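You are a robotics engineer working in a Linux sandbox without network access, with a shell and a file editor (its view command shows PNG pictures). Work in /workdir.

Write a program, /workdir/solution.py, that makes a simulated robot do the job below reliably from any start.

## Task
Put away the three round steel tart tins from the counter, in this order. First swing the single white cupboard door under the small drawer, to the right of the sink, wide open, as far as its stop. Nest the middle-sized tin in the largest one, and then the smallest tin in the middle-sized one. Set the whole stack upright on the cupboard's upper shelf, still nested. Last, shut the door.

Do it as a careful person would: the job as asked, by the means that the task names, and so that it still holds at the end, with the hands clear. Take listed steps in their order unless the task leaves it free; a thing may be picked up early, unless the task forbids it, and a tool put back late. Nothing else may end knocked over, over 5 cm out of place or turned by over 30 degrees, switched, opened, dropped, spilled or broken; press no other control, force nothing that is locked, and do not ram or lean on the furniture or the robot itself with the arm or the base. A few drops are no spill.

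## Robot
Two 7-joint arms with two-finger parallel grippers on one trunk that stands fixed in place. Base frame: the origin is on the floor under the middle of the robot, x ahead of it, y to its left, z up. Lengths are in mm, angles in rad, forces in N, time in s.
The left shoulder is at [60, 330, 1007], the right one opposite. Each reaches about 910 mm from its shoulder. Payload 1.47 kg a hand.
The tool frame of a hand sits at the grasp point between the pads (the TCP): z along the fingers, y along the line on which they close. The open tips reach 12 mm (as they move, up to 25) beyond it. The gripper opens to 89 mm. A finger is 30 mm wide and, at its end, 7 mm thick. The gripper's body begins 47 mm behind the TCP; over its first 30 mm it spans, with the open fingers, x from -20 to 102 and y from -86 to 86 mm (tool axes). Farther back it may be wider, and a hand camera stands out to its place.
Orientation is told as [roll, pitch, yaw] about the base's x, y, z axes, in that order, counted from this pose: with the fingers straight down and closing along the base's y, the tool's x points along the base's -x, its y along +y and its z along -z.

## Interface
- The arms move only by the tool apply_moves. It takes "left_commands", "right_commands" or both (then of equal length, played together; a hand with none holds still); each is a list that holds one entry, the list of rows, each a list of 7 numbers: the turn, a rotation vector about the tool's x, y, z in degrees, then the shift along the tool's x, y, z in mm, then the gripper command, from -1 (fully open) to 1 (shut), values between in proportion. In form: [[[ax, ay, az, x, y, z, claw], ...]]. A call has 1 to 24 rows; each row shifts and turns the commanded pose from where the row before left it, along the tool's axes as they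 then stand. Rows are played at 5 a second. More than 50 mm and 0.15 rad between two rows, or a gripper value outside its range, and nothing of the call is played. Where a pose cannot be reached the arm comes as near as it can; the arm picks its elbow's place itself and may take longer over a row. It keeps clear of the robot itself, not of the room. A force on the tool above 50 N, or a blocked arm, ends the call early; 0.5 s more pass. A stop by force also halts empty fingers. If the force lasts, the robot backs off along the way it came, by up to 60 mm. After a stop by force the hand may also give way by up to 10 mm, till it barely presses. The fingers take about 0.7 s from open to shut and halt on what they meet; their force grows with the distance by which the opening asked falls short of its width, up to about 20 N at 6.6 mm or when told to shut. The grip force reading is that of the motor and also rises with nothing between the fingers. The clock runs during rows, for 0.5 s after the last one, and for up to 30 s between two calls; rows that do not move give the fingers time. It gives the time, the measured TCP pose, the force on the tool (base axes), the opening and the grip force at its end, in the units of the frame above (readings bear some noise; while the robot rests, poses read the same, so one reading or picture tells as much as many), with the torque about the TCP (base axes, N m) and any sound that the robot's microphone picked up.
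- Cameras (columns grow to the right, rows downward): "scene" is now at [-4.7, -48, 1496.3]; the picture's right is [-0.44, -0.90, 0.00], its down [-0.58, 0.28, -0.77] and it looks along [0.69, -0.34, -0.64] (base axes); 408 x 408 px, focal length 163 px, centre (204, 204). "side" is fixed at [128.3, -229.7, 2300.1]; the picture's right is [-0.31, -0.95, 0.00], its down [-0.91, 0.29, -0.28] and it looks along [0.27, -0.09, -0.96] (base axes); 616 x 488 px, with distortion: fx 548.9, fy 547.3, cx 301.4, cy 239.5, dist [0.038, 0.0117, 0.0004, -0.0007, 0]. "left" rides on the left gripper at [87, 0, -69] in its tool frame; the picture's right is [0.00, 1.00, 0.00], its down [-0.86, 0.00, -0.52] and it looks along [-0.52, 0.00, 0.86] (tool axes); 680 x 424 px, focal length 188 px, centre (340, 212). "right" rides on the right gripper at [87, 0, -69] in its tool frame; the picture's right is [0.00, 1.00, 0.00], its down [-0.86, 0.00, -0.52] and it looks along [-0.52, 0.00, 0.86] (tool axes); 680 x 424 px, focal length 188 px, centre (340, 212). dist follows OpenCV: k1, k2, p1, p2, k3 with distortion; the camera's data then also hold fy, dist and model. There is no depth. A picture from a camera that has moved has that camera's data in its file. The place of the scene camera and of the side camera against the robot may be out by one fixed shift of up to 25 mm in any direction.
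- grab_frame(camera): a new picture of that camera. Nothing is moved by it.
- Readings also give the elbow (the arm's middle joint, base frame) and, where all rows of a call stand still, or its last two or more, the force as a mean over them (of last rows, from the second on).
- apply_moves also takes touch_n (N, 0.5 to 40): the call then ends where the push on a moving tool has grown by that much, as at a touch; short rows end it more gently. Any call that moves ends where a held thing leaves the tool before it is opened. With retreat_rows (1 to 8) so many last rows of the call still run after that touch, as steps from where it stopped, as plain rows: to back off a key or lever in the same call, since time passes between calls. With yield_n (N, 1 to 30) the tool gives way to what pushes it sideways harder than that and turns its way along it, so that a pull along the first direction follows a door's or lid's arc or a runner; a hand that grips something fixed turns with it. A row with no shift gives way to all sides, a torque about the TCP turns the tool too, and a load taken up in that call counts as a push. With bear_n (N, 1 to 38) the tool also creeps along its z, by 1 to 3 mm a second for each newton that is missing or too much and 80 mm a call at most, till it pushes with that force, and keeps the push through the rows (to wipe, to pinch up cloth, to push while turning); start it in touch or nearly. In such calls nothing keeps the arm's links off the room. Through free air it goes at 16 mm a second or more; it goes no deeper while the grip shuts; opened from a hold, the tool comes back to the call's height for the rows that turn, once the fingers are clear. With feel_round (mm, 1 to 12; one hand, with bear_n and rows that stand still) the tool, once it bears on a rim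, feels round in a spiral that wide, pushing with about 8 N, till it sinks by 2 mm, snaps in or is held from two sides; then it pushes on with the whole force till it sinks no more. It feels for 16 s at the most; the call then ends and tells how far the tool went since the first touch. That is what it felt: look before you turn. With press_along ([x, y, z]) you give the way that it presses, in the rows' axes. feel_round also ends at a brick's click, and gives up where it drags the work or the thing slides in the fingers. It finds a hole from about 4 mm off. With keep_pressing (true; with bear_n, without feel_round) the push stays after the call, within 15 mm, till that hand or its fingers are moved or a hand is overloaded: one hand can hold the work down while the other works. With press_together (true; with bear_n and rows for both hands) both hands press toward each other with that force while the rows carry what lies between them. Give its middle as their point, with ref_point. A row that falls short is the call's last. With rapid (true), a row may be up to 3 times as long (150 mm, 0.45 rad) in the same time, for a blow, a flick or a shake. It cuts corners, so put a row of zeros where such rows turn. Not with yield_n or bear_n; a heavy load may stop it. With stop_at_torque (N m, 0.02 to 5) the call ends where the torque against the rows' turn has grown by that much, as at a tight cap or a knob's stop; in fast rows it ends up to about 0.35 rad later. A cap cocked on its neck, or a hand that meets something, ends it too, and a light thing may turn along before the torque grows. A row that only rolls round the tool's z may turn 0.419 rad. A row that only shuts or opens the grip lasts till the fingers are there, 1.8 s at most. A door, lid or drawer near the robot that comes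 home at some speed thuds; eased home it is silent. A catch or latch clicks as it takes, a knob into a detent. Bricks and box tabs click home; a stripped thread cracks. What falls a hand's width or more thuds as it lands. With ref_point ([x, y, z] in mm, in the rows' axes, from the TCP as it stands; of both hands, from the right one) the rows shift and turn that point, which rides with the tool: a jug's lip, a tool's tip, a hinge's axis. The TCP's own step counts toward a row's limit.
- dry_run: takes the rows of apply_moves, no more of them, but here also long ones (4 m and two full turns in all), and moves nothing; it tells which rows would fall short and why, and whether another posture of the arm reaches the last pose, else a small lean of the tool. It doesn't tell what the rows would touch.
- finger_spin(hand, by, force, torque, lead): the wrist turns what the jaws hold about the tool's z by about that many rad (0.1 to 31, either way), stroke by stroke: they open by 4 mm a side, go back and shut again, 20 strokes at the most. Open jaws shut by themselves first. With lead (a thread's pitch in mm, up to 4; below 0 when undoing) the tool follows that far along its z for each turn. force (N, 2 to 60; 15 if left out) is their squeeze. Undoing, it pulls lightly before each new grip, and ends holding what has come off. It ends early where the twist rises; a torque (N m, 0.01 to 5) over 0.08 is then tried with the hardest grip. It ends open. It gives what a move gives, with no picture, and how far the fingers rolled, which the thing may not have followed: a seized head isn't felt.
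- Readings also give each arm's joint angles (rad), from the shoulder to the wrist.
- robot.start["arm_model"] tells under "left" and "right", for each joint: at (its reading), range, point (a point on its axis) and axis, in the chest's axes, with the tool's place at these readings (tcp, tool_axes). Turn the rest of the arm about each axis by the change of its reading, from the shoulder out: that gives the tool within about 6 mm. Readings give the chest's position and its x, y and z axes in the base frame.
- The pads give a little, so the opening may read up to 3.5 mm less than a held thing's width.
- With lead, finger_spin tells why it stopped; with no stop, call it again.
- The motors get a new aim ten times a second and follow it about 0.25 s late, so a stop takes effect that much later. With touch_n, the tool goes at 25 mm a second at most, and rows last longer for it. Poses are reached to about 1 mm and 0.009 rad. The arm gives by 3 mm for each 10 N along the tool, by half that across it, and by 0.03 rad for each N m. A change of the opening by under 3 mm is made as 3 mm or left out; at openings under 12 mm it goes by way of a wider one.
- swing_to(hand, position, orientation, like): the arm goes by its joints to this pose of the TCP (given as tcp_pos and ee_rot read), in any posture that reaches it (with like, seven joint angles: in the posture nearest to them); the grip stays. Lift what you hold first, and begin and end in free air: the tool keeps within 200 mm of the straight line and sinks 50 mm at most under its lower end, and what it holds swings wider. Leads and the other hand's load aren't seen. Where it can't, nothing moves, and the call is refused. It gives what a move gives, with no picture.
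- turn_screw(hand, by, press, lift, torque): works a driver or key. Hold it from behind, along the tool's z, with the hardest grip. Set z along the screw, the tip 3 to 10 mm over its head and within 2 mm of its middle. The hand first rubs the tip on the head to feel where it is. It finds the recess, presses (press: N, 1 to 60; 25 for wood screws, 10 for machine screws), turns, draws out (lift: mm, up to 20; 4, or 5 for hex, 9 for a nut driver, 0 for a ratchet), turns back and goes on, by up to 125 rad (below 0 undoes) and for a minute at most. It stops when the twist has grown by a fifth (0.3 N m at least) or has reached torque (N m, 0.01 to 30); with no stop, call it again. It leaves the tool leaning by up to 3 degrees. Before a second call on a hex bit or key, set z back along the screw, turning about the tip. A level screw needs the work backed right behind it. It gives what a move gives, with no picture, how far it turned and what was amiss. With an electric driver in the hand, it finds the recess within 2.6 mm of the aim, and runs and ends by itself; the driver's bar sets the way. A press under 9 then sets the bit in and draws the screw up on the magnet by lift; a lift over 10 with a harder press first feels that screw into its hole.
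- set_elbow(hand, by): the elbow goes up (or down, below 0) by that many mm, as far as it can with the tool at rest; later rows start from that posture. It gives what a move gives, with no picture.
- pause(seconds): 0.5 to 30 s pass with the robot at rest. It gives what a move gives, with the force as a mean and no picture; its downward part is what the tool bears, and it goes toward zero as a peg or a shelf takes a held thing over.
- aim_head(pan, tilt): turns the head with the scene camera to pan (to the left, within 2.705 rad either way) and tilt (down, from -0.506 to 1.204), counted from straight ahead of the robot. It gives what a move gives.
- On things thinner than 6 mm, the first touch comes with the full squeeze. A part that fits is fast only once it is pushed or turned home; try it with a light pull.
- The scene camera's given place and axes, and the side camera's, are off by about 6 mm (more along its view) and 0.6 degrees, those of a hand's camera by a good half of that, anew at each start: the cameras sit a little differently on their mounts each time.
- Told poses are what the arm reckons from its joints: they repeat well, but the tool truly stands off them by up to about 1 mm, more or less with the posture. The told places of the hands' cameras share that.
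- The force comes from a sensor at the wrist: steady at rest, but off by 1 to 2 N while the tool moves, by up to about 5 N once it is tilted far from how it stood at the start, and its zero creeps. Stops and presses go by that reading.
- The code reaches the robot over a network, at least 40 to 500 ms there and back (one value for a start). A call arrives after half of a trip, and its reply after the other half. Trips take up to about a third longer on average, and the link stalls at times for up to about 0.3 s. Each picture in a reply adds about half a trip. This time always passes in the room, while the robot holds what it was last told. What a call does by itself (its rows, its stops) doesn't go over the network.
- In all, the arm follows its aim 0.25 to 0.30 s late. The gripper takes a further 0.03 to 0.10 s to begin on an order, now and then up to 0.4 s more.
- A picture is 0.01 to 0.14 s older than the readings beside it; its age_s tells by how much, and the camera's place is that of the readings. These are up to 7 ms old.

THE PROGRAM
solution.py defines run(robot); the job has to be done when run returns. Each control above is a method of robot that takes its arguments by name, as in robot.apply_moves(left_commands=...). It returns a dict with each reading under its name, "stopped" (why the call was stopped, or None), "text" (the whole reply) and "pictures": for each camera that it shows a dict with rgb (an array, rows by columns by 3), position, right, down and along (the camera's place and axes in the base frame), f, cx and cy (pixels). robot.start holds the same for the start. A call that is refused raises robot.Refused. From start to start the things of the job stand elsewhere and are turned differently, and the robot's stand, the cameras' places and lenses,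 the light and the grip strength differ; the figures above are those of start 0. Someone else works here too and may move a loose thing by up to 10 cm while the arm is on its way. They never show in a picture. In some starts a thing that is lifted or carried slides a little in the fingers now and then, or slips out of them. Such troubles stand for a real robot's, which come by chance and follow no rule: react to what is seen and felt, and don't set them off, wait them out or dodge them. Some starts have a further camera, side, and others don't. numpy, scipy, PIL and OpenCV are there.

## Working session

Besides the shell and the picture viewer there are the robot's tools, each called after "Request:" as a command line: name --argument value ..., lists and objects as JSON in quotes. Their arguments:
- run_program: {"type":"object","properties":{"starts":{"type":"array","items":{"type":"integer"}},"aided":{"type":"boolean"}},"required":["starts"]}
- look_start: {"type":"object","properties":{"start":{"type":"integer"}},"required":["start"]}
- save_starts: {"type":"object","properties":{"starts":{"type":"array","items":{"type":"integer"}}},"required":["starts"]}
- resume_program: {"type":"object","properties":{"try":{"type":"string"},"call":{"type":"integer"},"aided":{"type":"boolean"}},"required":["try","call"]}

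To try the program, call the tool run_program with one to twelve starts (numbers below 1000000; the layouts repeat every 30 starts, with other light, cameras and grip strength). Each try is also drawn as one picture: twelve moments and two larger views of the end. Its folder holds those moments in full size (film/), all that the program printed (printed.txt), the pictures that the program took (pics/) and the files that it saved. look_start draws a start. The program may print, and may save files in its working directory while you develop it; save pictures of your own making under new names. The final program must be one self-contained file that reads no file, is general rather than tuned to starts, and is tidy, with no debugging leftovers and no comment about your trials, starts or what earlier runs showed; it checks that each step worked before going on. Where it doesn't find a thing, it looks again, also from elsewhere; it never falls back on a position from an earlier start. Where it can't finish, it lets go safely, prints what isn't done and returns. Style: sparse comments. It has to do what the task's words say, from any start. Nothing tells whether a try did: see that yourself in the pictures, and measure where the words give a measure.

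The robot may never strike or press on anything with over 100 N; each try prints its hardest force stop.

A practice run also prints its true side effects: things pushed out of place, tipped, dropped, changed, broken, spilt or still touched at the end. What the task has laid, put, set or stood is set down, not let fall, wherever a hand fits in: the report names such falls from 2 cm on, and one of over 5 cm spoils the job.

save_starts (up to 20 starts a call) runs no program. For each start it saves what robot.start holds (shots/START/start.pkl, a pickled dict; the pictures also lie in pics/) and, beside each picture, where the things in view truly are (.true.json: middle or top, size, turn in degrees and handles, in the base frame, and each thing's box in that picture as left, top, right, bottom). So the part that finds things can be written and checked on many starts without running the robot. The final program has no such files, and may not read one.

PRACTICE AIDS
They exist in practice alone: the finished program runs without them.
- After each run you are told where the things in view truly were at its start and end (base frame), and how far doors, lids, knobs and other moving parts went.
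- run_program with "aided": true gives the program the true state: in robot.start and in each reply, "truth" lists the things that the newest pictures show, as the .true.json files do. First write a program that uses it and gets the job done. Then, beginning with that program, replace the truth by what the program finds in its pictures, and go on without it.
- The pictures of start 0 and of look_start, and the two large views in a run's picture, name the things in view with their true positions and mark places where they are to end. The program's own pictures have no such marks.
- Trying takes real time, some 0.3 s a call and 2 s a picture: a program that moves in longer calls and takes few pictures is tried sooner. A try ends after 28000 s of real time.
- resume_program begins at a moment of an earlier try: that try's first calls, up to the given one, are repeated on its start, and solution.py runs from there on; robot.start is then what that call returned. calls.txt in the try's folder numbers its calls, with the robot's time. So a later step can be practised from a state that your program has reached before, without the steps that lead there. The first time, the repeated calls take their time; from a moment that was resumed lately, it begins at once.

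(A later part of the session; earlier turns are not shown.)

Request:
run_program --starts '[1020,1021,1022,1023,1024,1025,1026,1027,1028,1029]'

```text
start 1020: the program ran to its end; ended at 238 s after 128 calls; force stops 0; side effects: none; picture: runs/028_start1020/film.png
truly, at the start (base frame, mm): pan cabinet door middle [558.0, -414.0, 413.0], turned to 0.0 degrees (shut 0.0, open 105.0); tart mold middle [802.0, -577.0, 926.0], turned -162.0 degrees; tart mold middle [721.0, -256.0, 926.0], turned 44.0 degrees; tart mold middle [599.0, -354.0, 926.0], turned -112.0 degrees
truly, at the end (base frame, mm): pan cabinet door middle [558.0, -414.0, 413.0], turned to -0.0 degrees (shut 0.0, open 105.0); tart mold middle [665.0, -434.0, 435.0], turned -170.0 degrees; tart mold middle [665.0, -434.0, 431.0], turned 23.0 degrees; tart mold middle [664.0, -434.0, 439.0], turned -106.0 degrees
truly, parts that move: pan cabinet door turns from 0 (shut) to 105 (open) degrees: 0 at the start, 0 to 105 on the way, -0 at the end; dishwasher start button slides from 0 (shut) to 3 (open) mm: -0 at the start, -0 to -0 on the way, -0 at the end; cutlery drawer slides from 0 (shut) to 359 (open) mm: 0 at the start, 0 to 0 on the way, 0 at the end; right sink cabinet door turns from 0 (shut) to 105 (open) degrees: 0 at the start, 0 to 0 on the way, 0 at the end; hand soap pump slides from 0 (shut) to 14 (open) mm: -0 at the start, -0 to -0 on the way, -0 at the end; cold tap turns from 0 (shut) to 80 (open) degrees: 0 at the start, 0 to 0 on the way, 0 at the end
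The tins stand nested on the upper shelf and the door is shut.

start 1021: the program ran to its end; ended at 227 s after 117 calls; force stops 0; side effects: none; picture: runs/028_start1021/film.png
truly, at the start (base frame, mm): pan cabinet door middle [508.0, -464.0, 413.0], turned to 0.0 degrees (shut 0.0, open 105.0); tart mold middle [498.0, -446.0, 926.0], turned 99.0 degrees; tart mold middle [686.0, -472.0, 926.0], turned -105.0 degrees; tart mold middle [711.0, -346.0, 926.0], turned 3.0 degrees
truly, at the end (base frame, mm): pan cabinet door middle [508.0, -464.0, 413.0], turned to 0.0 degrees (shut 0.0, open 105.0); tart mold middle [615.0, -516.0, 435.0], turned 118.0 degrees; tart mold middle [615.0, -516.0, 431.0], turned -86.0 degrees; tart mold middle [615.0, -515.0, 439.0], turned 14.0 degrees
truly, parts that move: pan cabinet door turns from 0 (shut) to 105 (open) degrees: 0 at the start, 0 to 105 on the way, 0 at the end; cutlery drawer slides from 0 (shut) to 359 (open) mm: 0 at the start, 0 to 0 on the way, 0 at the end; right sink cabinet door turns from 0 (shut) to 105 (open) degrees: 0 at the start, 0 to 0 on the way, 0 at the end; hand soap pump slides from 0 (shut) to 14 (open) mm: -0 at the start, -0 to -0 on the way, -0 at the end; cold tap turns from 0 (shut) to 80 (open) degrees: 0 at the start, 0 to 0 on the way, 0 at the end
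The tins stand nested on the upper shelf and the door is shut.

start 1022: the program ran to its end; ended at 224 s after 122 calls; force stops 0; side effects: none; picture: runs/028_start1022/film.png
truly, at the start (base frame, mm): pan cabinet door middle [609.0, 386.0, 413.0], turned to 0.0 degrees (shut 0.0, open 105.0); tart mold middle [637.0, 257.0, 926.0], turned 49.0 degrees; tart mold middle [621.0, 403.0, 926.0], turned -28.0 degrees; tart mold middle [729.0, 315.0, 926.0], turned -95.0 degrees
truly, at the end (base frame, mm): pan cabinet door middle [609.0, 386.0, 413.0], turned to -0.0 degrees (shut 0.0, open 105.0); tart mold middle [714.0, 432.0, 435.0], turned 57.0 degrees; tart mold middle [714.0, 433.0, 431.0], turned -21.0 degrees; tart mold middle [715.0, 431.0, 439.0], turned -85.0 degrees; pan cabinet upper shelf top [903.0, 390.0, 420.0], turned -90.0 degrees
truly, parts that move: pan cabinet door turns from 0 (shut) to 105 (open) degrees: 0 at the start, 0 to 105 on the way, -0 at the end; cutlery drawer slides from 0 (shut) to 359 (open) mm: 0 at the start, 0 to 0 on the way, 0 at the end; right sink cabinet door turns from 0 (shut) to 105 (open) degrees: 0 at the start, 0 to 0 on the way, 0 at the end; hand soap pump slides from 0 (shut) to 14 (open) mm: -0 at the start, -0 to -0 on the way, -0 at the end; cold tap turns from 0 (shut) to 80 (open) degrees: 0 at the start, 0 to 0 on the way, 0 at the end; faucet spout turns from -70 (shut) to 70 (open) degrees: 0 at the start, 0 to 0 on the way, 0 at the end
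The tins stand nested on the upper shelf and the door is shut.

start 1023: the program ran to its end; ended at 241 s after 134 calls; force stops 0; side effects: none; picture: runs/028_start1023/film.png
truly, at the start (base frame, mm): pan cabinet door middle [658.0, 86.0, 413.0], turned to 0.0 degrees (shut 0.0, open 105.0); tart mold middle [776.0, -63.0, 926.0], turned 104.0 degrees; tart mold middle [763.0, 266.0, 926.0], turned 150.0 degrees; tart mold middle [842.0, 106.0, 926.0], turned 158.0 degrees
truly, at the end (base frame, mm): pan cabinet door middle [658.0, 86.0, 413.0], turned to 0.0 degrees (shut 0.0, open 105.0); tart mold middle [729.0, 162.0, 435.0], turned 93.0 degrees; tart mold middle [728.0, 163.0, 431.0], turned 129.0 degrees; tart mold middle [729.0, 161.0, 439.0], turned 178.0 degrees; pan cabinet upper shelf top [953.0, 90.0, 420.0], turned -90.0 degrees
truly, parts that move: pan cabinet door turns from 0 (shut) to 105 (open) degrees: 0 at the start, 0 to 105 on the way, 0 at the end; cutlery drawer slides from 0 (shut) to 359 (open) mm: 0 at the start, 0 to 0 on the way, 0 at the end; right sink cabinet door turns from 0 (shut) to 105 (open) degrees: 0 at the start, 0 to 0 on the way, 0 at the end; dishwasher start button slides from 0 (shut) to 3 (open) mm: -0 at the start, -0 to -0 on the way, -0 at the end; dishwasher quick wash button slides from 0 (shut) to 3 (open) mm: -0 at the start, -0 to -0 on the way, -0 at the end; left sink cabinet door turns from 0 (shut) to 105 (open) degrees: 0 at the start, 0 to 0 on the way, 0 at the end; cold tap turns from 0 (shut) to 80 (open) degrees: 0 at the start, 0 to 0 on the way, 0 at the end
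The tins stand nested on the upper shelf and the door is shut.

start 1024: the program ran to its end; ended at 238 s after 132 calls; force stops 0; side effects: none; picture: runs/028_start1024/film.png
truly, at the start (base frame, mm): pan cabinet door middle [558.0, -414.0, 413.0], turned to 0.0 degrees (shut 0.0, open 105.0); tart mold middle [617.0, -578.0, 926.0], turned -150.0 degrees; tart mold middle [719.0, -377.0, 926.0], turned -70.0 degrees; tart mold middle [586.0, -444.0, 926.0], turned -79.0 degrees
truly, at the end (base frame, mm): pan cabinet door middle [558.0, -414.0, 413.0], turned to 0.0 degrees (shut 0.0, open 105.0); tart mold middle [665.0, -422.0, 435.0], turned -141.0 degrees; tart mold middle [664.0, -422.0, 431.0], turned -60.0 degrees; tart mold middle [665.0, -422.0, 439.0], turned -45.0 degrees
truly, parts that move: pan cabinet door turns from 0 (shut) to 105 (open) degrees: 0 at the start, 0 to 105 on the way, 0 at the end; dishwasher start button slides from 0 (shut) to 3 (open) mm: -0 at the start, -0 to -0 on the way, -0 at the end; cutlery drawer slides from 0 (shut) to 359 (open) mm: 0 at the start, 0 to 0 on the way, 0 at the end; right sink cabinet door turns from 0 (shut) to 105 (open) degrees: 0 at the start, 0 to 0 on the way, 0 at the end; hand soap pump slides from 0 (shut) to 14 (open) mm: -0 at the start, -0 to -0 on the way, -0 at the end
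The tins stand nested on the upper shelf and the door is shut.

start 1025: the program ran to its end; ended at 224 s after 131 calls; force stops 0; side effects: none; picture: runs/028_start1025/film.png
truly, at the start (base frame, mm): pan cabinet door middle [608.0, -364.0, 413.0], turned to 0.0 degrees (shut 0.0, open 105.0); tart mold middle [780.0, -481.0, 926.0], turned -6.0 degrees; tart mold middle [750.0, -259.0, 926.0], turned -45.0 degrees; tart mold middle [708.0, -167.0, 926.0], turned 73.0 degrees
truly, at the end (base frame, mm): pan cabinet door middle [608.0, -364.0, 413.0], turned to 0.0 degrees (shut 0.0, open 105.0); tart mold middle [716.0, -347.0, 435.0], turned -1.0 degrees; tart mold middle [716.0, -346.0, 431.0], turned -61.0 degrees; tart mold middle [717.0, -348.0, 439.0], turned 38.0 degrees
truly, parts that move: pan cabinet door turns from 0 (shut) to 105 (open) degrees: 0 at the start, 0 to 105 on the way, 0 at the end; cutlery drawer slides from 0 (shut) to 359 (open) mm: 0 at the start, 0 to 0 on the way, 0 at the end; right sink cabinet door turns from 0 (shut) to 105 (open) degrees: 0 at the start, 0 to 0 on the way, 0 at the end; cold tap turns from 0 (shut) to 80 (open) degrees: 0 at the start, 0 to 0 on the way, 0 at the end
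The tins stand nested on the upper shelf and the door is shut.

start 1026: the program ran to its end; ended at 371 s after 194 calls; force stops 0; side effects: none; picture: runs/028_start1026/film.png
truly, at the start (base frame, mm): pan cabinet door middle [608.0, -64.0, 413.0], turned to 0.0 degrees (shut 0.0, open 105.0); tart mold middle [719.0, 49.0, 926.0], turned 129.0 degrees; tart mold middle [761.0, -219.0, 926.0], turned 59.0 degrees; tart mold middle [824.0, 33.0, 926.0], turned 61.0 degrees
truly, at the end (base frame, mm): pan cabinet door middle [608.0, -64.0, 413.0], turned to 0.0 degrees (shut 0.0, open 105.0); tart mold middle [700.0, -109.0, 435.0], turned 155.0 degrees; tart mold middle [699.0, -108.0, 431.0], turned 76.0 degrees; tart mold middle [701.0, -110.0, 439.0], turned 27.0 degrees
truly, parts that move: pan cabinet door turns from 0 (shut) to 105 (open) degrees: 0 at the start, 0 to 105 on the way, 0 at the end; cutlery drawer slides from 0 (shut) to 359 (open) mm: 0 at the start, 0 to 0 on the way, 0 at the end; dishwasher start button slides from 0 (shut) to 3 (open) mm: -0 at the start, -0 to -0 on the way, -0 at the end; right sink cabinet door turns from 0 (shut) to 105 (open) degrees: 0 at the start, 0 to 0 on the way, 0 at the end; hand soap pump slides from 0 (shut) to 14 (open) mm: -0 at the start, -0 to -0 on the way, -0 at the end
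Trying again: the right arm stopped short: stopped in row 7 (right hand): the held thing left the tool; the commanded pose is now the measured one.
Trying again: the right arm stopped short: stopped (right hand): the held thing left the tool; the commanded pose is now the measured one.
Trying again: the right arm stopped short: stopped (right hand): the held thing left the tool; the commanded pose is now the measured one.
The tins stand nested on the upper shelf and the door is shut.

start 1027: the program ran to its end; ended at 248 s after 124 calls; force stops 0; side effects: none; picture: runs/028_start1027/film.png
truly, at the start (base frame, mm): pan cabinet door middle [617.0, 103.0, 413.0], turned to 0.0 degrees (shut 0.0, open 105.0); tart mold middle [767.0, 6.0, 926.0], turned -6.0 degrees; tart mold middle [696.0, 335.0, 926.0], turned -16.0 degrees; tart mold middle [482.0, 253.0, 926.0], turned -174.0 degrees
truly, at the end (base frame, mm): pan cabinet door middle [617.0, 103.0, 413.0], turned to 0.0 degrees (shut 0.0, open 105.0); tart mold middle [635.0, 229.0, 435.0], turned -34.0 degrees; tart mold middle [635.0, 229.0, 431.0], turned -40.0 degrees; tart mold middle [634.0, 230.0, 439.0], turned 170.0 degrees; pan cabinet upper shelf top [822.0, 313.0, 420.0], turned -45.0 degrees
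truly, parts that move: pan cabinet door turns from 0 (shut) to 105 (open) degrees: 0 at the start, 0 to 105 on the way, 0 at the end; faucet spout turns from -70 (shut) to 70 (open) degrees: 0 at the start, 0 to 0 on the way, 0 at the end; cold tap turns from 0 (shut) to 80 (open) degrees: 0 at the start, 0 to 0 on the way, 0 at the end; hand soap pump slides from 0 (shut) to 14 (open) mm: -0 at the start, -0 to -0 on the way, -0 at the end; hot tap turns from 0 (shut) to 80 (open) degrees: 0 at the start, 0 to 0 on the way, 0 at the end; cutlery drawer slides from 0 (shut) to 359 (open) mm: 0 at the start, 0 to 0 on the way, 0 at the end; right sink cabinet door turns from 0 (shut) to 105 (open) degrees: 0 at the start, 0 to 0 on the way, 0 at the end
The tins stand nested on the upper shelf and the door is shut.

start 1028: the program ran to its end; ended at 242 s after 128 calls; force stops 0; side effects: none; picture: runs/028_start1028/film.png
truly, at the start (base frame, mm): pan cabinet door middle [687.0, 103.0, 413.0], turned to 0.0 degrees (shut 0.0, open 105.0); tart mold middle [684.0, 142.0, 926.0], turned -96.0 degrees; tart mold middle [754.0, 331.0, 926.0], turned 162.0 degrees; tart mold middle [604.0, 313.0, 926.0], turned -132.0 degrees
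truly, at the end (base frame, mm): pan cabinet door middle [687.0, 103.0, 413.0], turned to 0.0 degrees (shut 0.0, open 105.0); tart mold middle [708.0, 217.0, 435.0], turned -134.0 degrees; tart mold middle [708.0, 218.0, 431.0], turned 128.0 degrees; tart mold middle [708.0, 216.0, 439.0], turned -122.0 degrees; pan cabinet upper shelf top [893.0, 313.0, 420.0], turned -45.0 degrees
truly, parts that move: pan cabinet door turns from 0 (shut) to 105 (open) degrees: 0 at the start, 0 to 105 on the way, 0 at the end; faucet spout turns from -70 (shut) to 70 (open) degrees: 0 at the start, 0 to 0 on the way, 0 at the end; cutlery drawer slides from 0 (shut) to 359 (open) mm: 0 at the start, 0 to 0 on the way, 0 at the end; right sink cabinet door turns from 0 (shut) to 105 (open) degrees: 0 at the start, 0 to 0 on the way, 0 at the end; cold tap turns from 0 (shut) to 80 (open) degrees: 0 at the start, 0 to 0 on the way, 0 at the end; hot tap turns from 0 (shut) to 80 (open) degrees: 0 at the start, 0 to 0 on the way, 0 at the end
The tins stand nested on the upper shelf and the door is shut.

start 1029: the program ran to its end; ended at 291 s after 164 calls; force stops 0; side effects: none; picture: runs/028_start1029/film.png
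truly, at the start (base frame, mm): pan cabinet door middle [608.0, -364.0, 413.0], turned to 0.0 degrees (shut 0.0, open 105.0); tart mold middle [644.0, -553.0, 926.0], turned -24.0 degrees; tart mold middle [752.0, -240.0, 926.0], turned 102.0 degrees; tart mold middle [591.0, -272.0, 926.0], turned 97.0 degrees
truly, at the end (base frame, mm): pan cabinet door middle [608.0, -364.0, 413.0], turned to 0.0 degrees (shut 0.0, open 105.0); tart mold middle [715.0, -330.0, 435.0], turned -38.0 degrees; tart mold middle [714.0, -331.0, 431.0], turned 87.0 degrees; tart mold middle [715.0, -329.0, 439.0], turned 94.0 degrees
truly, parts that move: pan cabinet door turns from 0 (shut) to 105 (open) degrees: 0 at the start, 0 to 105 on the way, 0 at the end; cutlery drawer slides from 0 (shut) to 359 (open) mm: 0 at the start, 0 to 0 on the way, 0 at the end; right sink cabinet door turns from 0 (shut) to 105 (open) degrees: 0 at the start, 0 to 0 on the way, 0 at the end
Trying again: the right arm stopped short: stopped in row 11 (right hand): the held thing left the tool; the commanded pose is now the measured one.
Trying again: the right arm stopped short: stopped in row 6 (right hand): the held thing left the tool; the commanded pose is now the measured one.
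The tins stand nested on the upper shelf and the door is shut.
```

```bash
cd /workdir && cmp solution.py dev/final_v1.py && echo same && wc -l solution.py && ls runs | tail -15
```

```text
same
1441 solution.py
025_start209
025_start210
025_start214
027_start317
027_start356
028_start1020
028_start1021
028_start1022
028_start1023
028_start1024
028_start1025
028_start1026
028_start1027
028_start1028
028_start1029
```

View /workdir/runs/028_start1029/film.png

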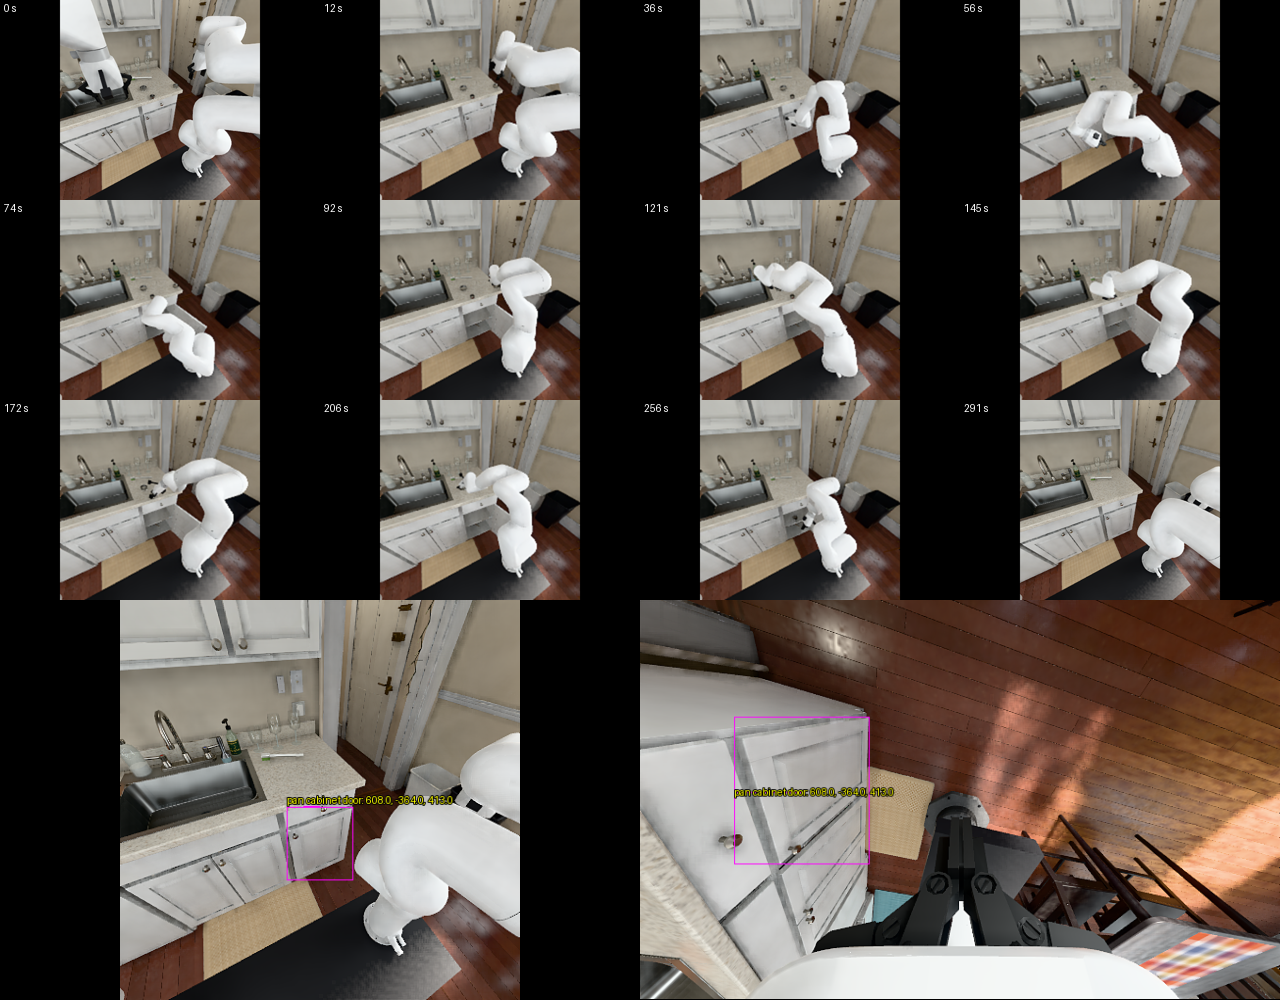

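Request:
run_program --starts '[1030,1031,1032,1033,1034,1035,1036,1037,1038,1039]'

```text
start 1030: the program ran to its end; ended at 232 s after 126 calls; force stops 0; side effects: none; picture: runs/029_start1030/film.png
truly, at the start (base frame, mm): pan cabinet door middle [608.0, 36.0, 413.0], turned to 0.0 degrees (shut 0.0, open 105.0); tart mold middle [787.0, 23.0, 926.0], turned -31.0 degrees; tart mold middle [647.0, 207.0, 926.0], turned 112.0 degrees; tart mold middle [826.0, 252.0, 926.0], turned 21.0 degrees
truly, at the end (base frame, mm): pan cabinet door middle [608.0, 36.0, 413.0], turned to -0.0 degrees (shut 0.0, open 105.0); tart mold middle [701.0, 104.0, 435.0], turned -37.0 degrees; tart mold middle [702.0, 104.0, 431.0], turned 109.0 degrees; tart mold middle [700.0, 104.0, 439.0], turned 26.0 degrees; pan cabinet upper shelf top [903.0, 40.0, 420.0], turned -90.0 degrees
truly, parts that move: pan cabinet door turns from 0 (shut) to 105 (open) degrees: 0 at the start, 0 to 105 on the way, -0 at the end; cutlery drawer slides from 0 (shut) to 359 (open) mm: 0 at the start, 0 to 0 on the way, 0 at the end; right sink cabinet door turns from 0 (shut) to 105 (open) degrees: 0 at the start, 0 to 0 on the way, 0 at the end; hand soap pump slides from 0 (shut) to 14 (open) mm: -0 at the start, -0 to -0 on the way, -0 at the end
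The tins stand nested on the upper shelf and the door is shut.

start 1031: the program ran to its end; ended at 211 s after 116 calls; force stops 0; side effects: none; picture: runs/029_start1031/film.png
truly, at the start (base frame, mm): pan cabinet door middle [617.0, 244.0, 413.0], turned to 0.0 degrees (shut 0.0, open 105.0); tart mold middle [750.0, 330.0, 926.0], turned 71.0 degrees; tart mold middle [628.0, 433.0, 926.0], turned -74.0 degrees; tart mold middle [578.0, 344.0, 926.0], turned 45.0 degrees
truly, at the end (base frame, mm): pan cabinet door middle [617.0, 244.0, 413.0], turned to 0.0 degrees (shut 0.0, open 105.0); tart mold middle [640.0, 371.0, 435.0], turned 47.0 degrees; tart mold middle [640.0, 370.0, 431.0], turned -98.0 degrees; tart mold middle [639.0, 372.0, 439.0], turned 26.0 degrees; pan cabinet upper shelf top [822.0, 454.0, 420.0], turned -45.0 degrees
truly, parts that move: pan cabinet door turns from 0 (shut) to 105 (open) degrees: 0 at the start, 0 to 105 on the way, 0 at the end; cutlery drawer slides from 0 (shut) to 359 (open) mm: 0 at the start, 0 to 0 on the way, 0 at the end; right sink cabinet door turns from 0 (shut) to 105 (open) degrees: 0 at the start, 0 to 0 on the way, 0 at the end; cold tap turns from 0 (shut) to 80 (open) degrees: 0 at the start, 0 to 0 on the way, 0 at the end; faucet spout turns from -70 (shut) to 70 (open) degrees: 0 at the start, 0 to 0 on the way, 0 at the end
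The tins stand nested on the upper shelf and the door is shut.

start 1032: the program ran to its end; ended at 269 s after 149 calls; force stops 0; side effects: none; picture: runs/029_start1032/film.png
truly, at the start (base frame, mm): pan cabinet door middle [617.0, 103.0, 413.0], turned to 0.0 degrees (shut 0.0, open 105.0); tart mold middle [772.0, 55.0, 926.0], turned 45.0 degrees; tart mold middle [681.0, 369.0, 926.0], turned -12.0 degrees; tart mold middle [741.0, 279.0, 926.0], turned -95.0 degrees
truly, at the end (base frame, mm): pan cabinet door middle [617.0, 103.0, 413.0], turned to 0.0 degrees (shut 0.0, open 105.0); tart mold middle [647.0, 214.0, 435.0], turned 5.0 degrees; tart mold middle [647.0, 214.0, 431.0], turned -43.0 degrees; tart mold middle [645.0, 215.0, 439.0], turned -142.0 degrees; pan cabinet upper shelf top [822.0, 313.0, 420.0], turned -45.0 degrees
truly, parts that move: pan cabinet door turns from 0 (shut) to 105 (open) degrees: 0 at the start, 0 to 105 on the way, 0 at the end; faucet spout turns from -70 (shut) to 70 (open) degrees: 0 at the start, 0 to 0 on the way, 0 at the end; cold tap turns from 0 (shut) to 80 (open) degrees: 0 at the start, 0 to 0 on the way, 0 at the end; hand soap pump slides from 0 (shut) to 14 (open) mm: -0 at the start, -0 to -0 on the way, -0 at the end; hot tap turns from 0 (shut) to 80 (open) degrees: 0 at the start, 0 to 0 on the way, 0 at the end; cutlery drawer slides from 0 (shut) to 359 (open) mm: 0 at the start, 0 to 0 on the way, 0 at the end; right sink cabinet door turns from 0 (shut) to 105 (open) degrees: 0 at the start, 0 to 0 on the way, 0 at the end
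Trying again: the left arm stopped short: stopped (left hand): the held thing left the tool; the commanded pose is now the measured one.
The tins stand nested on the upper shelf and the door is shut.

start 1033: the program ran to its end; ended at 246 s after 129 calls; force stops 0; side effects: none; picture: runs/029_start1033/film.png
truly, at the start (base frame, mm): pan cabinet door middle [608.0, 136.0, 413.0], turned to 0.0 degrees (shut 0.0, open 105.0); tart mold middle [792.0, 232.0, 926.0], turned 0.0 degrees; tart mold middle [674.0, 209.0, 926.0], turned 143.0 degrees; tart mold middle [696.0, 300.0, 926.0], turned -136.0 degrees
truly, at the end (base frame, mm): pan cabinet door middle [608.0, 136.0, 413.0], turned to -0.0 degrees (shut 0.0, open 105.0); tart mold middle [715.0, 206.0, 435.0], turned 17.0 degrees; tart mold middle [715.0, 207.0, 431.0], turned 140.0 degrees; tart mold middle [715.0, 205.0, 439.0], turned -133.0 degrees; pan cabinet upper shelf top [903.0, 140.0, 420.0], turned -90.0 degrees
truly, parts that move: pan cabinet door turns from 0 (shut) to 105 (open) degrees: 0 at the start, 0 to 105 on the way, -0 at the end; cutlery drawer slides from 0 (shut) to 359 (open) mm: 0 at the start, 0 to 0 on the way, 0 at the end; right sink cabinet door turns from 0 (shut) to 105 (open) degrees: 0 at the start, 0 to 0 on the way, 0 at the end; hand soap pump slides from 0 (shut) to 14 (open) mm: -0 at the start, -0 to -0 on the way, -0 at the end; left sink cabinet door turns from 0 (shut) to 105 (open) degrees: 0 at the start, 0 to 0 on the way, 0 at the end
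The tins stand nested on the upper shelf and the door is shut.

start 1034: the program ran to its end; ended at 314 s after 145 calls; force stops 0; side effects: none; picture: runs/029_start1034/film.png
truly, at the start (base frame, mm): pan cabinet door middle [558.0, -414.0, 413.0], turned to 0.0 degrees (shut 0.0, open 105.0); tart mold middle [571.0, -534.0, 926.0], turned 28.0 degrees; tart mold middle [688.0, -580.0, 926.0], turned -64.0 degrees; tart mold middle [720.0, -246.0, 926.0], turned -158.0 degrees
truly, at the end (base frame, mm): pan cabinet door middle [558.0, -414.0, 413.0], turned to -0.0 degrees (shut 0.0, open 105.0); tart mold middle [665.0, -422.0, 435.0], turned 46.0 degrees; tart mold middle [665.0, -423.0, 431.0], turned -55.0 degrees; tart mold middle [666.0, -422.0, 439.0], turned -146.0 degrees; dishwasher quick wash button middle [534.0, 628.0, 785.0], slid to -0.0 (shut 0.0, open 3.0)
truly, parts that move: pan cabinet door turns from 0 (shut) to 105 (open) degrees: 0 at the start, 0 to 105 on the way, -0 at the end; dishwasher start button slides from 0 (shut) to 3 (open) mm: -0 at the start, -0 to -0 on the way, -0 at the end; dishwasher quick wash button slides from 0 (shut) to 3 (open) mm: -0 at the start, -0 to -0 on the way, -0 at the end; cutlery drawer slides from 0 (shut) to 359 (open) mm: 0 at the start, 0 to 0 on the way, 0 at the end; right sink cabinet door turns from 0 (shut) to 105 (open) degrees: 0 at the start, 0 to 0 on the way, 0 at the end
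Trying again: the right arm stopped short: stopped in row 8 (right hand): the held thing left the tool; the commanded pose is now the measured one.
The tins stand nested on the upper shelf and the door is shut.

start 1035: the program ran to its end; ended at 279 s after 131 calls; force stops 0; side effects: none; picture: runs/029_start1035/film.png
truly, at the start (base frame, mm): pan cabinet door middle [617.0, 103.0, 413.0], turned to 0.0 degrees (shut 0.0, open 105.0); tart mold middle [749.0, 121.0, 926.0], turned -146.0 degrees; tart mold middle [481.0, 244.0, 926.0], turned 53.0 degrees; tart mold middle [595.0, 334.0, 926.0], turned -177.0 degrees
truly, at the end (base frame, mm): pan cabinet door middle [617.0, 103.0, 413.0], turned to 0.0 degrees (shut 0.0, open 105.0); tart mold middle [638.0, 220.0, 435.0], turned -154.0 degrees; tart mold middle [638.0, 220.0, 431.0], turned 44.0 degrees; tart mold middle [637.0, 219.0, 439.0], turned 169.0 degrees; pan cabinet upper shelf top [822.0, 313.0, 420.0], turned -45.0 degrees
truly, parts that move: pan cabinet door turns from 0 (shut) to 105 (open) degrees: 0 at the start, 0 to 105 on the way, 0 at the end; faucet spout turns from -70 (shut) to 70 (open) degrees: 0 at the start, 0 to 0 on the way, 0 at the end; cutlery drawer slides from 0 (shut) to 359 (open) mm: 0 at the start, 0 to 0 on the way, 0 at the end; right sink cabinet door turns from 0 (shut) to 105 (open) degrees: 0 at the start, 0 to 0 on the way, 0 at the end; hot tap turns from 0 (shut) to 80 (open) degrees: 0 at the start, 0 to 0 on the way, 0 at the end; cold tap turns from 0 (shut) to 80 (open) degrees: 0 at the start, 0 to 0 on the way, 0 at the end
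The tins stand nested on the upper shelf and the door is shut.

start 1036: the program ran to its end; ended at 274 s after 155 calls; force stops 0; side effects: none; picture: runs/029_start1036/film.png
truly, at the start (base frame, mm): pan cabinet door middle [608.0, 36.0, 413.0], turned to 0.0 degrees (shut 0.0, open 105.0); tart mold middle [822.0, 87.0, 926.0], turned -173.0 degrees; tart mold middle [621.0, 231.0, 926.0], turned 157.0 degrees; tart mold middle [786.0, 242.0, 926.0], turned 167.0 degrees
truly, at the end (base frame, mm): pan cabinet door middle [608.0, 36.0, 413.0], turned to 0.0 degrees (shut 0.0, open 105.0); tart mold middle [701.0, 105.0, 435.0], turned 159.0 degrees; tart mold middle [700.0, 105.0, 431.0], turned 157.0 degrees; tart mold middle [700.0, 105.0, 439.0], turned 160.0 degrees; pan cabinet upper shelf top [903.0, 40.0, 420.0], turned -90.0 degrees
truly, parts that move: pan cabinet door turns from 0 (shut) to 105 (open) degrees: 0 at the start, 0 to 105 on the way, 0 at the end; cutlery drawer slides from 0 (shut) to 359 (open) mm: 0 at the start, 0 to 0 on the way, 0 at the end; right sink cabinet door turns from 0 (shut) to 105 (open) degrees: 0 at the start, 0 to 0 on the way, 0 at the end; dishwasher start button slides from 0 (shut) to 3 (open) mm: -0 at the start, -0 to -0 on the way, -0 at the end; cold tap turns from 0 (shut) to 80 (open) degrees: 0 at the start, 0 to 0 on the way, 0 at the end; left sink cabinet door turns from 0 (shut) to 105 (open) degrees: 0 at the start, 0 to 0 on the way, 0 at the end
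Trying again: the large tin is not in sight.
The tins stand nested on the upper shelf and the door is shut.

start 1037: the program ran to its end; ended at 245 s after 132 calls; force stops 0; side effects: none; picture: runs/029_start1037/film.png
truly, at the start (base frame, mm): pan cabinet door middle [703.0, -157.0, 413.0], turned to 0.0 degrees (shut 0.0, open 105.0); tart mold middle [747.0, -379.0, 926.0], turned 26.0 degrees; tart mold middle [639.0, -276.0, 926.0], turned 167.0 degrees; tart mold middle [837.0, -148.0, 926.0], turned 136.0 degrees
truly, at the end (base frame, mm): pan cabinet door middle [703.0, -157.0, 413.0], turned to 0.0 degrees (shut 0.0, open 105.0); tart mold middle [706.0, -256.0, 435.0], turned 55.0 degrees; tart mold middle [707.0, -256.0, 431.0], turned -173.0 degrees; tart mold middle [705.0, -256.0, 439.0], turned -164.0 degrees
truly, parts that move: pan cabinet door turns from 0 (shut) to 105 (open) degrees: 0 at the start, 0 to 105 on the way, 0 at the end; cutlery drawer slides from 0 (shut) to 359 (open) mm: 0 at the start, 0 to 0 on the way, 0 at the end; right sink cabinet door turns from 0 (shut) to 105 (open) degrees: 0 at the start, 0 to 0 on the way, 0 at the end
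The tins stand nested on the upper shelf and the door is shut.

start 1038: the program ran to its end; ended at 223 s after 125 calls; force stops 0; side effects: none; picture: runs/029_start1038/film.png
truly, at the start (base frame, mm): pan cabinet door middle [597.0, -192.0, 413.0], turned to 0.0 degrees (shut 0.0, open 105.0); tart mold middle [734.0, -478.0, 926.0], turned 134.0 degrees; tart mold middle [687.0, -259.0, 926.0], turned 91.0 degrees; tart mold middle [770.0, -84.0, 926.0], turned 62.0 degrees
truly, at the end (base frame, mm): pan cabinet door middle [597.0, -192.0, 413.0], turned to 0.0 degrees (shut 0.0, open 105.0); tart mold middle [651.0, -273.0, 435.0], turned 150.0 degrees; tart mold middle [651.0, -272.0, 431.0], turned 116.0 degrees; tart mold middle [652.0, -274.0, 439.0], turned 99.0 degrees
truly, parts that move: pan cabinet door turns from 0 (shut) to 105 (open) degrees: 0 at the start, 0 to 93.8 on the way, 0 at the end; cutlery drawer slides from 0 (shut) to 359 (open) mm: 0 at the start, 0 to 0 on the way, 0 at the end; right sink cabinet door turns from 0 (shut) to 105 (open) degrees: 0 at the start, 0 to 0 on the way, 0 at the end; hand soap pump slides from 0 (shut) to 14 (open) mm: -0 at the start, -0 to -0 on the way, -0 at the end
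The tins stand nested on the upper shelf and the door is shut.

start 1039: the program ran to its end; ended at 256 s after 143 calls; force stops 0; side effects: none; picture: runs/029_start1039/film.png
truly, at the start (base frame, mm): pan cabinet door middle [658.0, -14.0, 413.0], turned to 0.0 degrees (shut 0.0, open 105.0); tart mold middle [824.0, -194.0, 926.0], turned 54.0 degrees; tart mold middle [659.0, -176.0, 926.0], turned -91.0 degrees; tart mold middle [680.0, -25.0, 926.0], turned 157.0 degrees
truly, at the end (base frame, mm): pan cabinet door middle [658.0, -14.0, 413.0], turned to 0.0 degrees (shut 0.0, open 105.0); tart mold middle [730.0, -90.0, 435.0], turned 64.0 degrees; tart mold middle [729.0, -89.0, 431.0], turned -104.0 degrees; tart mold middle [729.0, -90.0, 439.0], turned 123.0 degrees
truly, parts that move: pan cabinet door turns from 0 (shut) to 105 (open) degrees: 0 at the start, 0 to 105 on the way, 0 at the end; cutlery drawer slides from 0 (shut) to 359 (open) mm: 0 at the start, 0 to 0 on the way, 0 at the end; right sink cabinet door turns from 0 (shut) to 105 (open) degrees: 0 at the start, 0 to 0 on the way, 0 at the end; hand soap pump slides from 0 (shut) to 14 (open) mm: -0 at the start, -0 to -0 on the way, -0 at the end; faucet spout turns from -70 (shut) to 70 (open) degrees: 0 at the start, 0 to 0 on the way, 0 at the end; cold tap turns from 0 (shut) to 80 (open) degrees: 0 at the start, 0 to 0 on the way, 0 at the end
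The tins stand nested on the upper shelf and the door is shut.
```

```bash
cd /workdir; ls runs/029_start1038 runs/029_start1038/film; cat runs/029_start1038/printed.txt
```

```text
runs/029_start1038:
calls.txt
film
film.png
pics
printed.txt
solution.py

runs/029_start1038/film:
00_0s.png
01_11s.png
02_27s.png
03_48s.png
04_67s.png
05_86s.png
06_101s.png
07_122s.png
08_148s.png
09_174s.png
10_197s.png
11_223s.png
The tins stand nested on the upper shelf and the door is shut.
```

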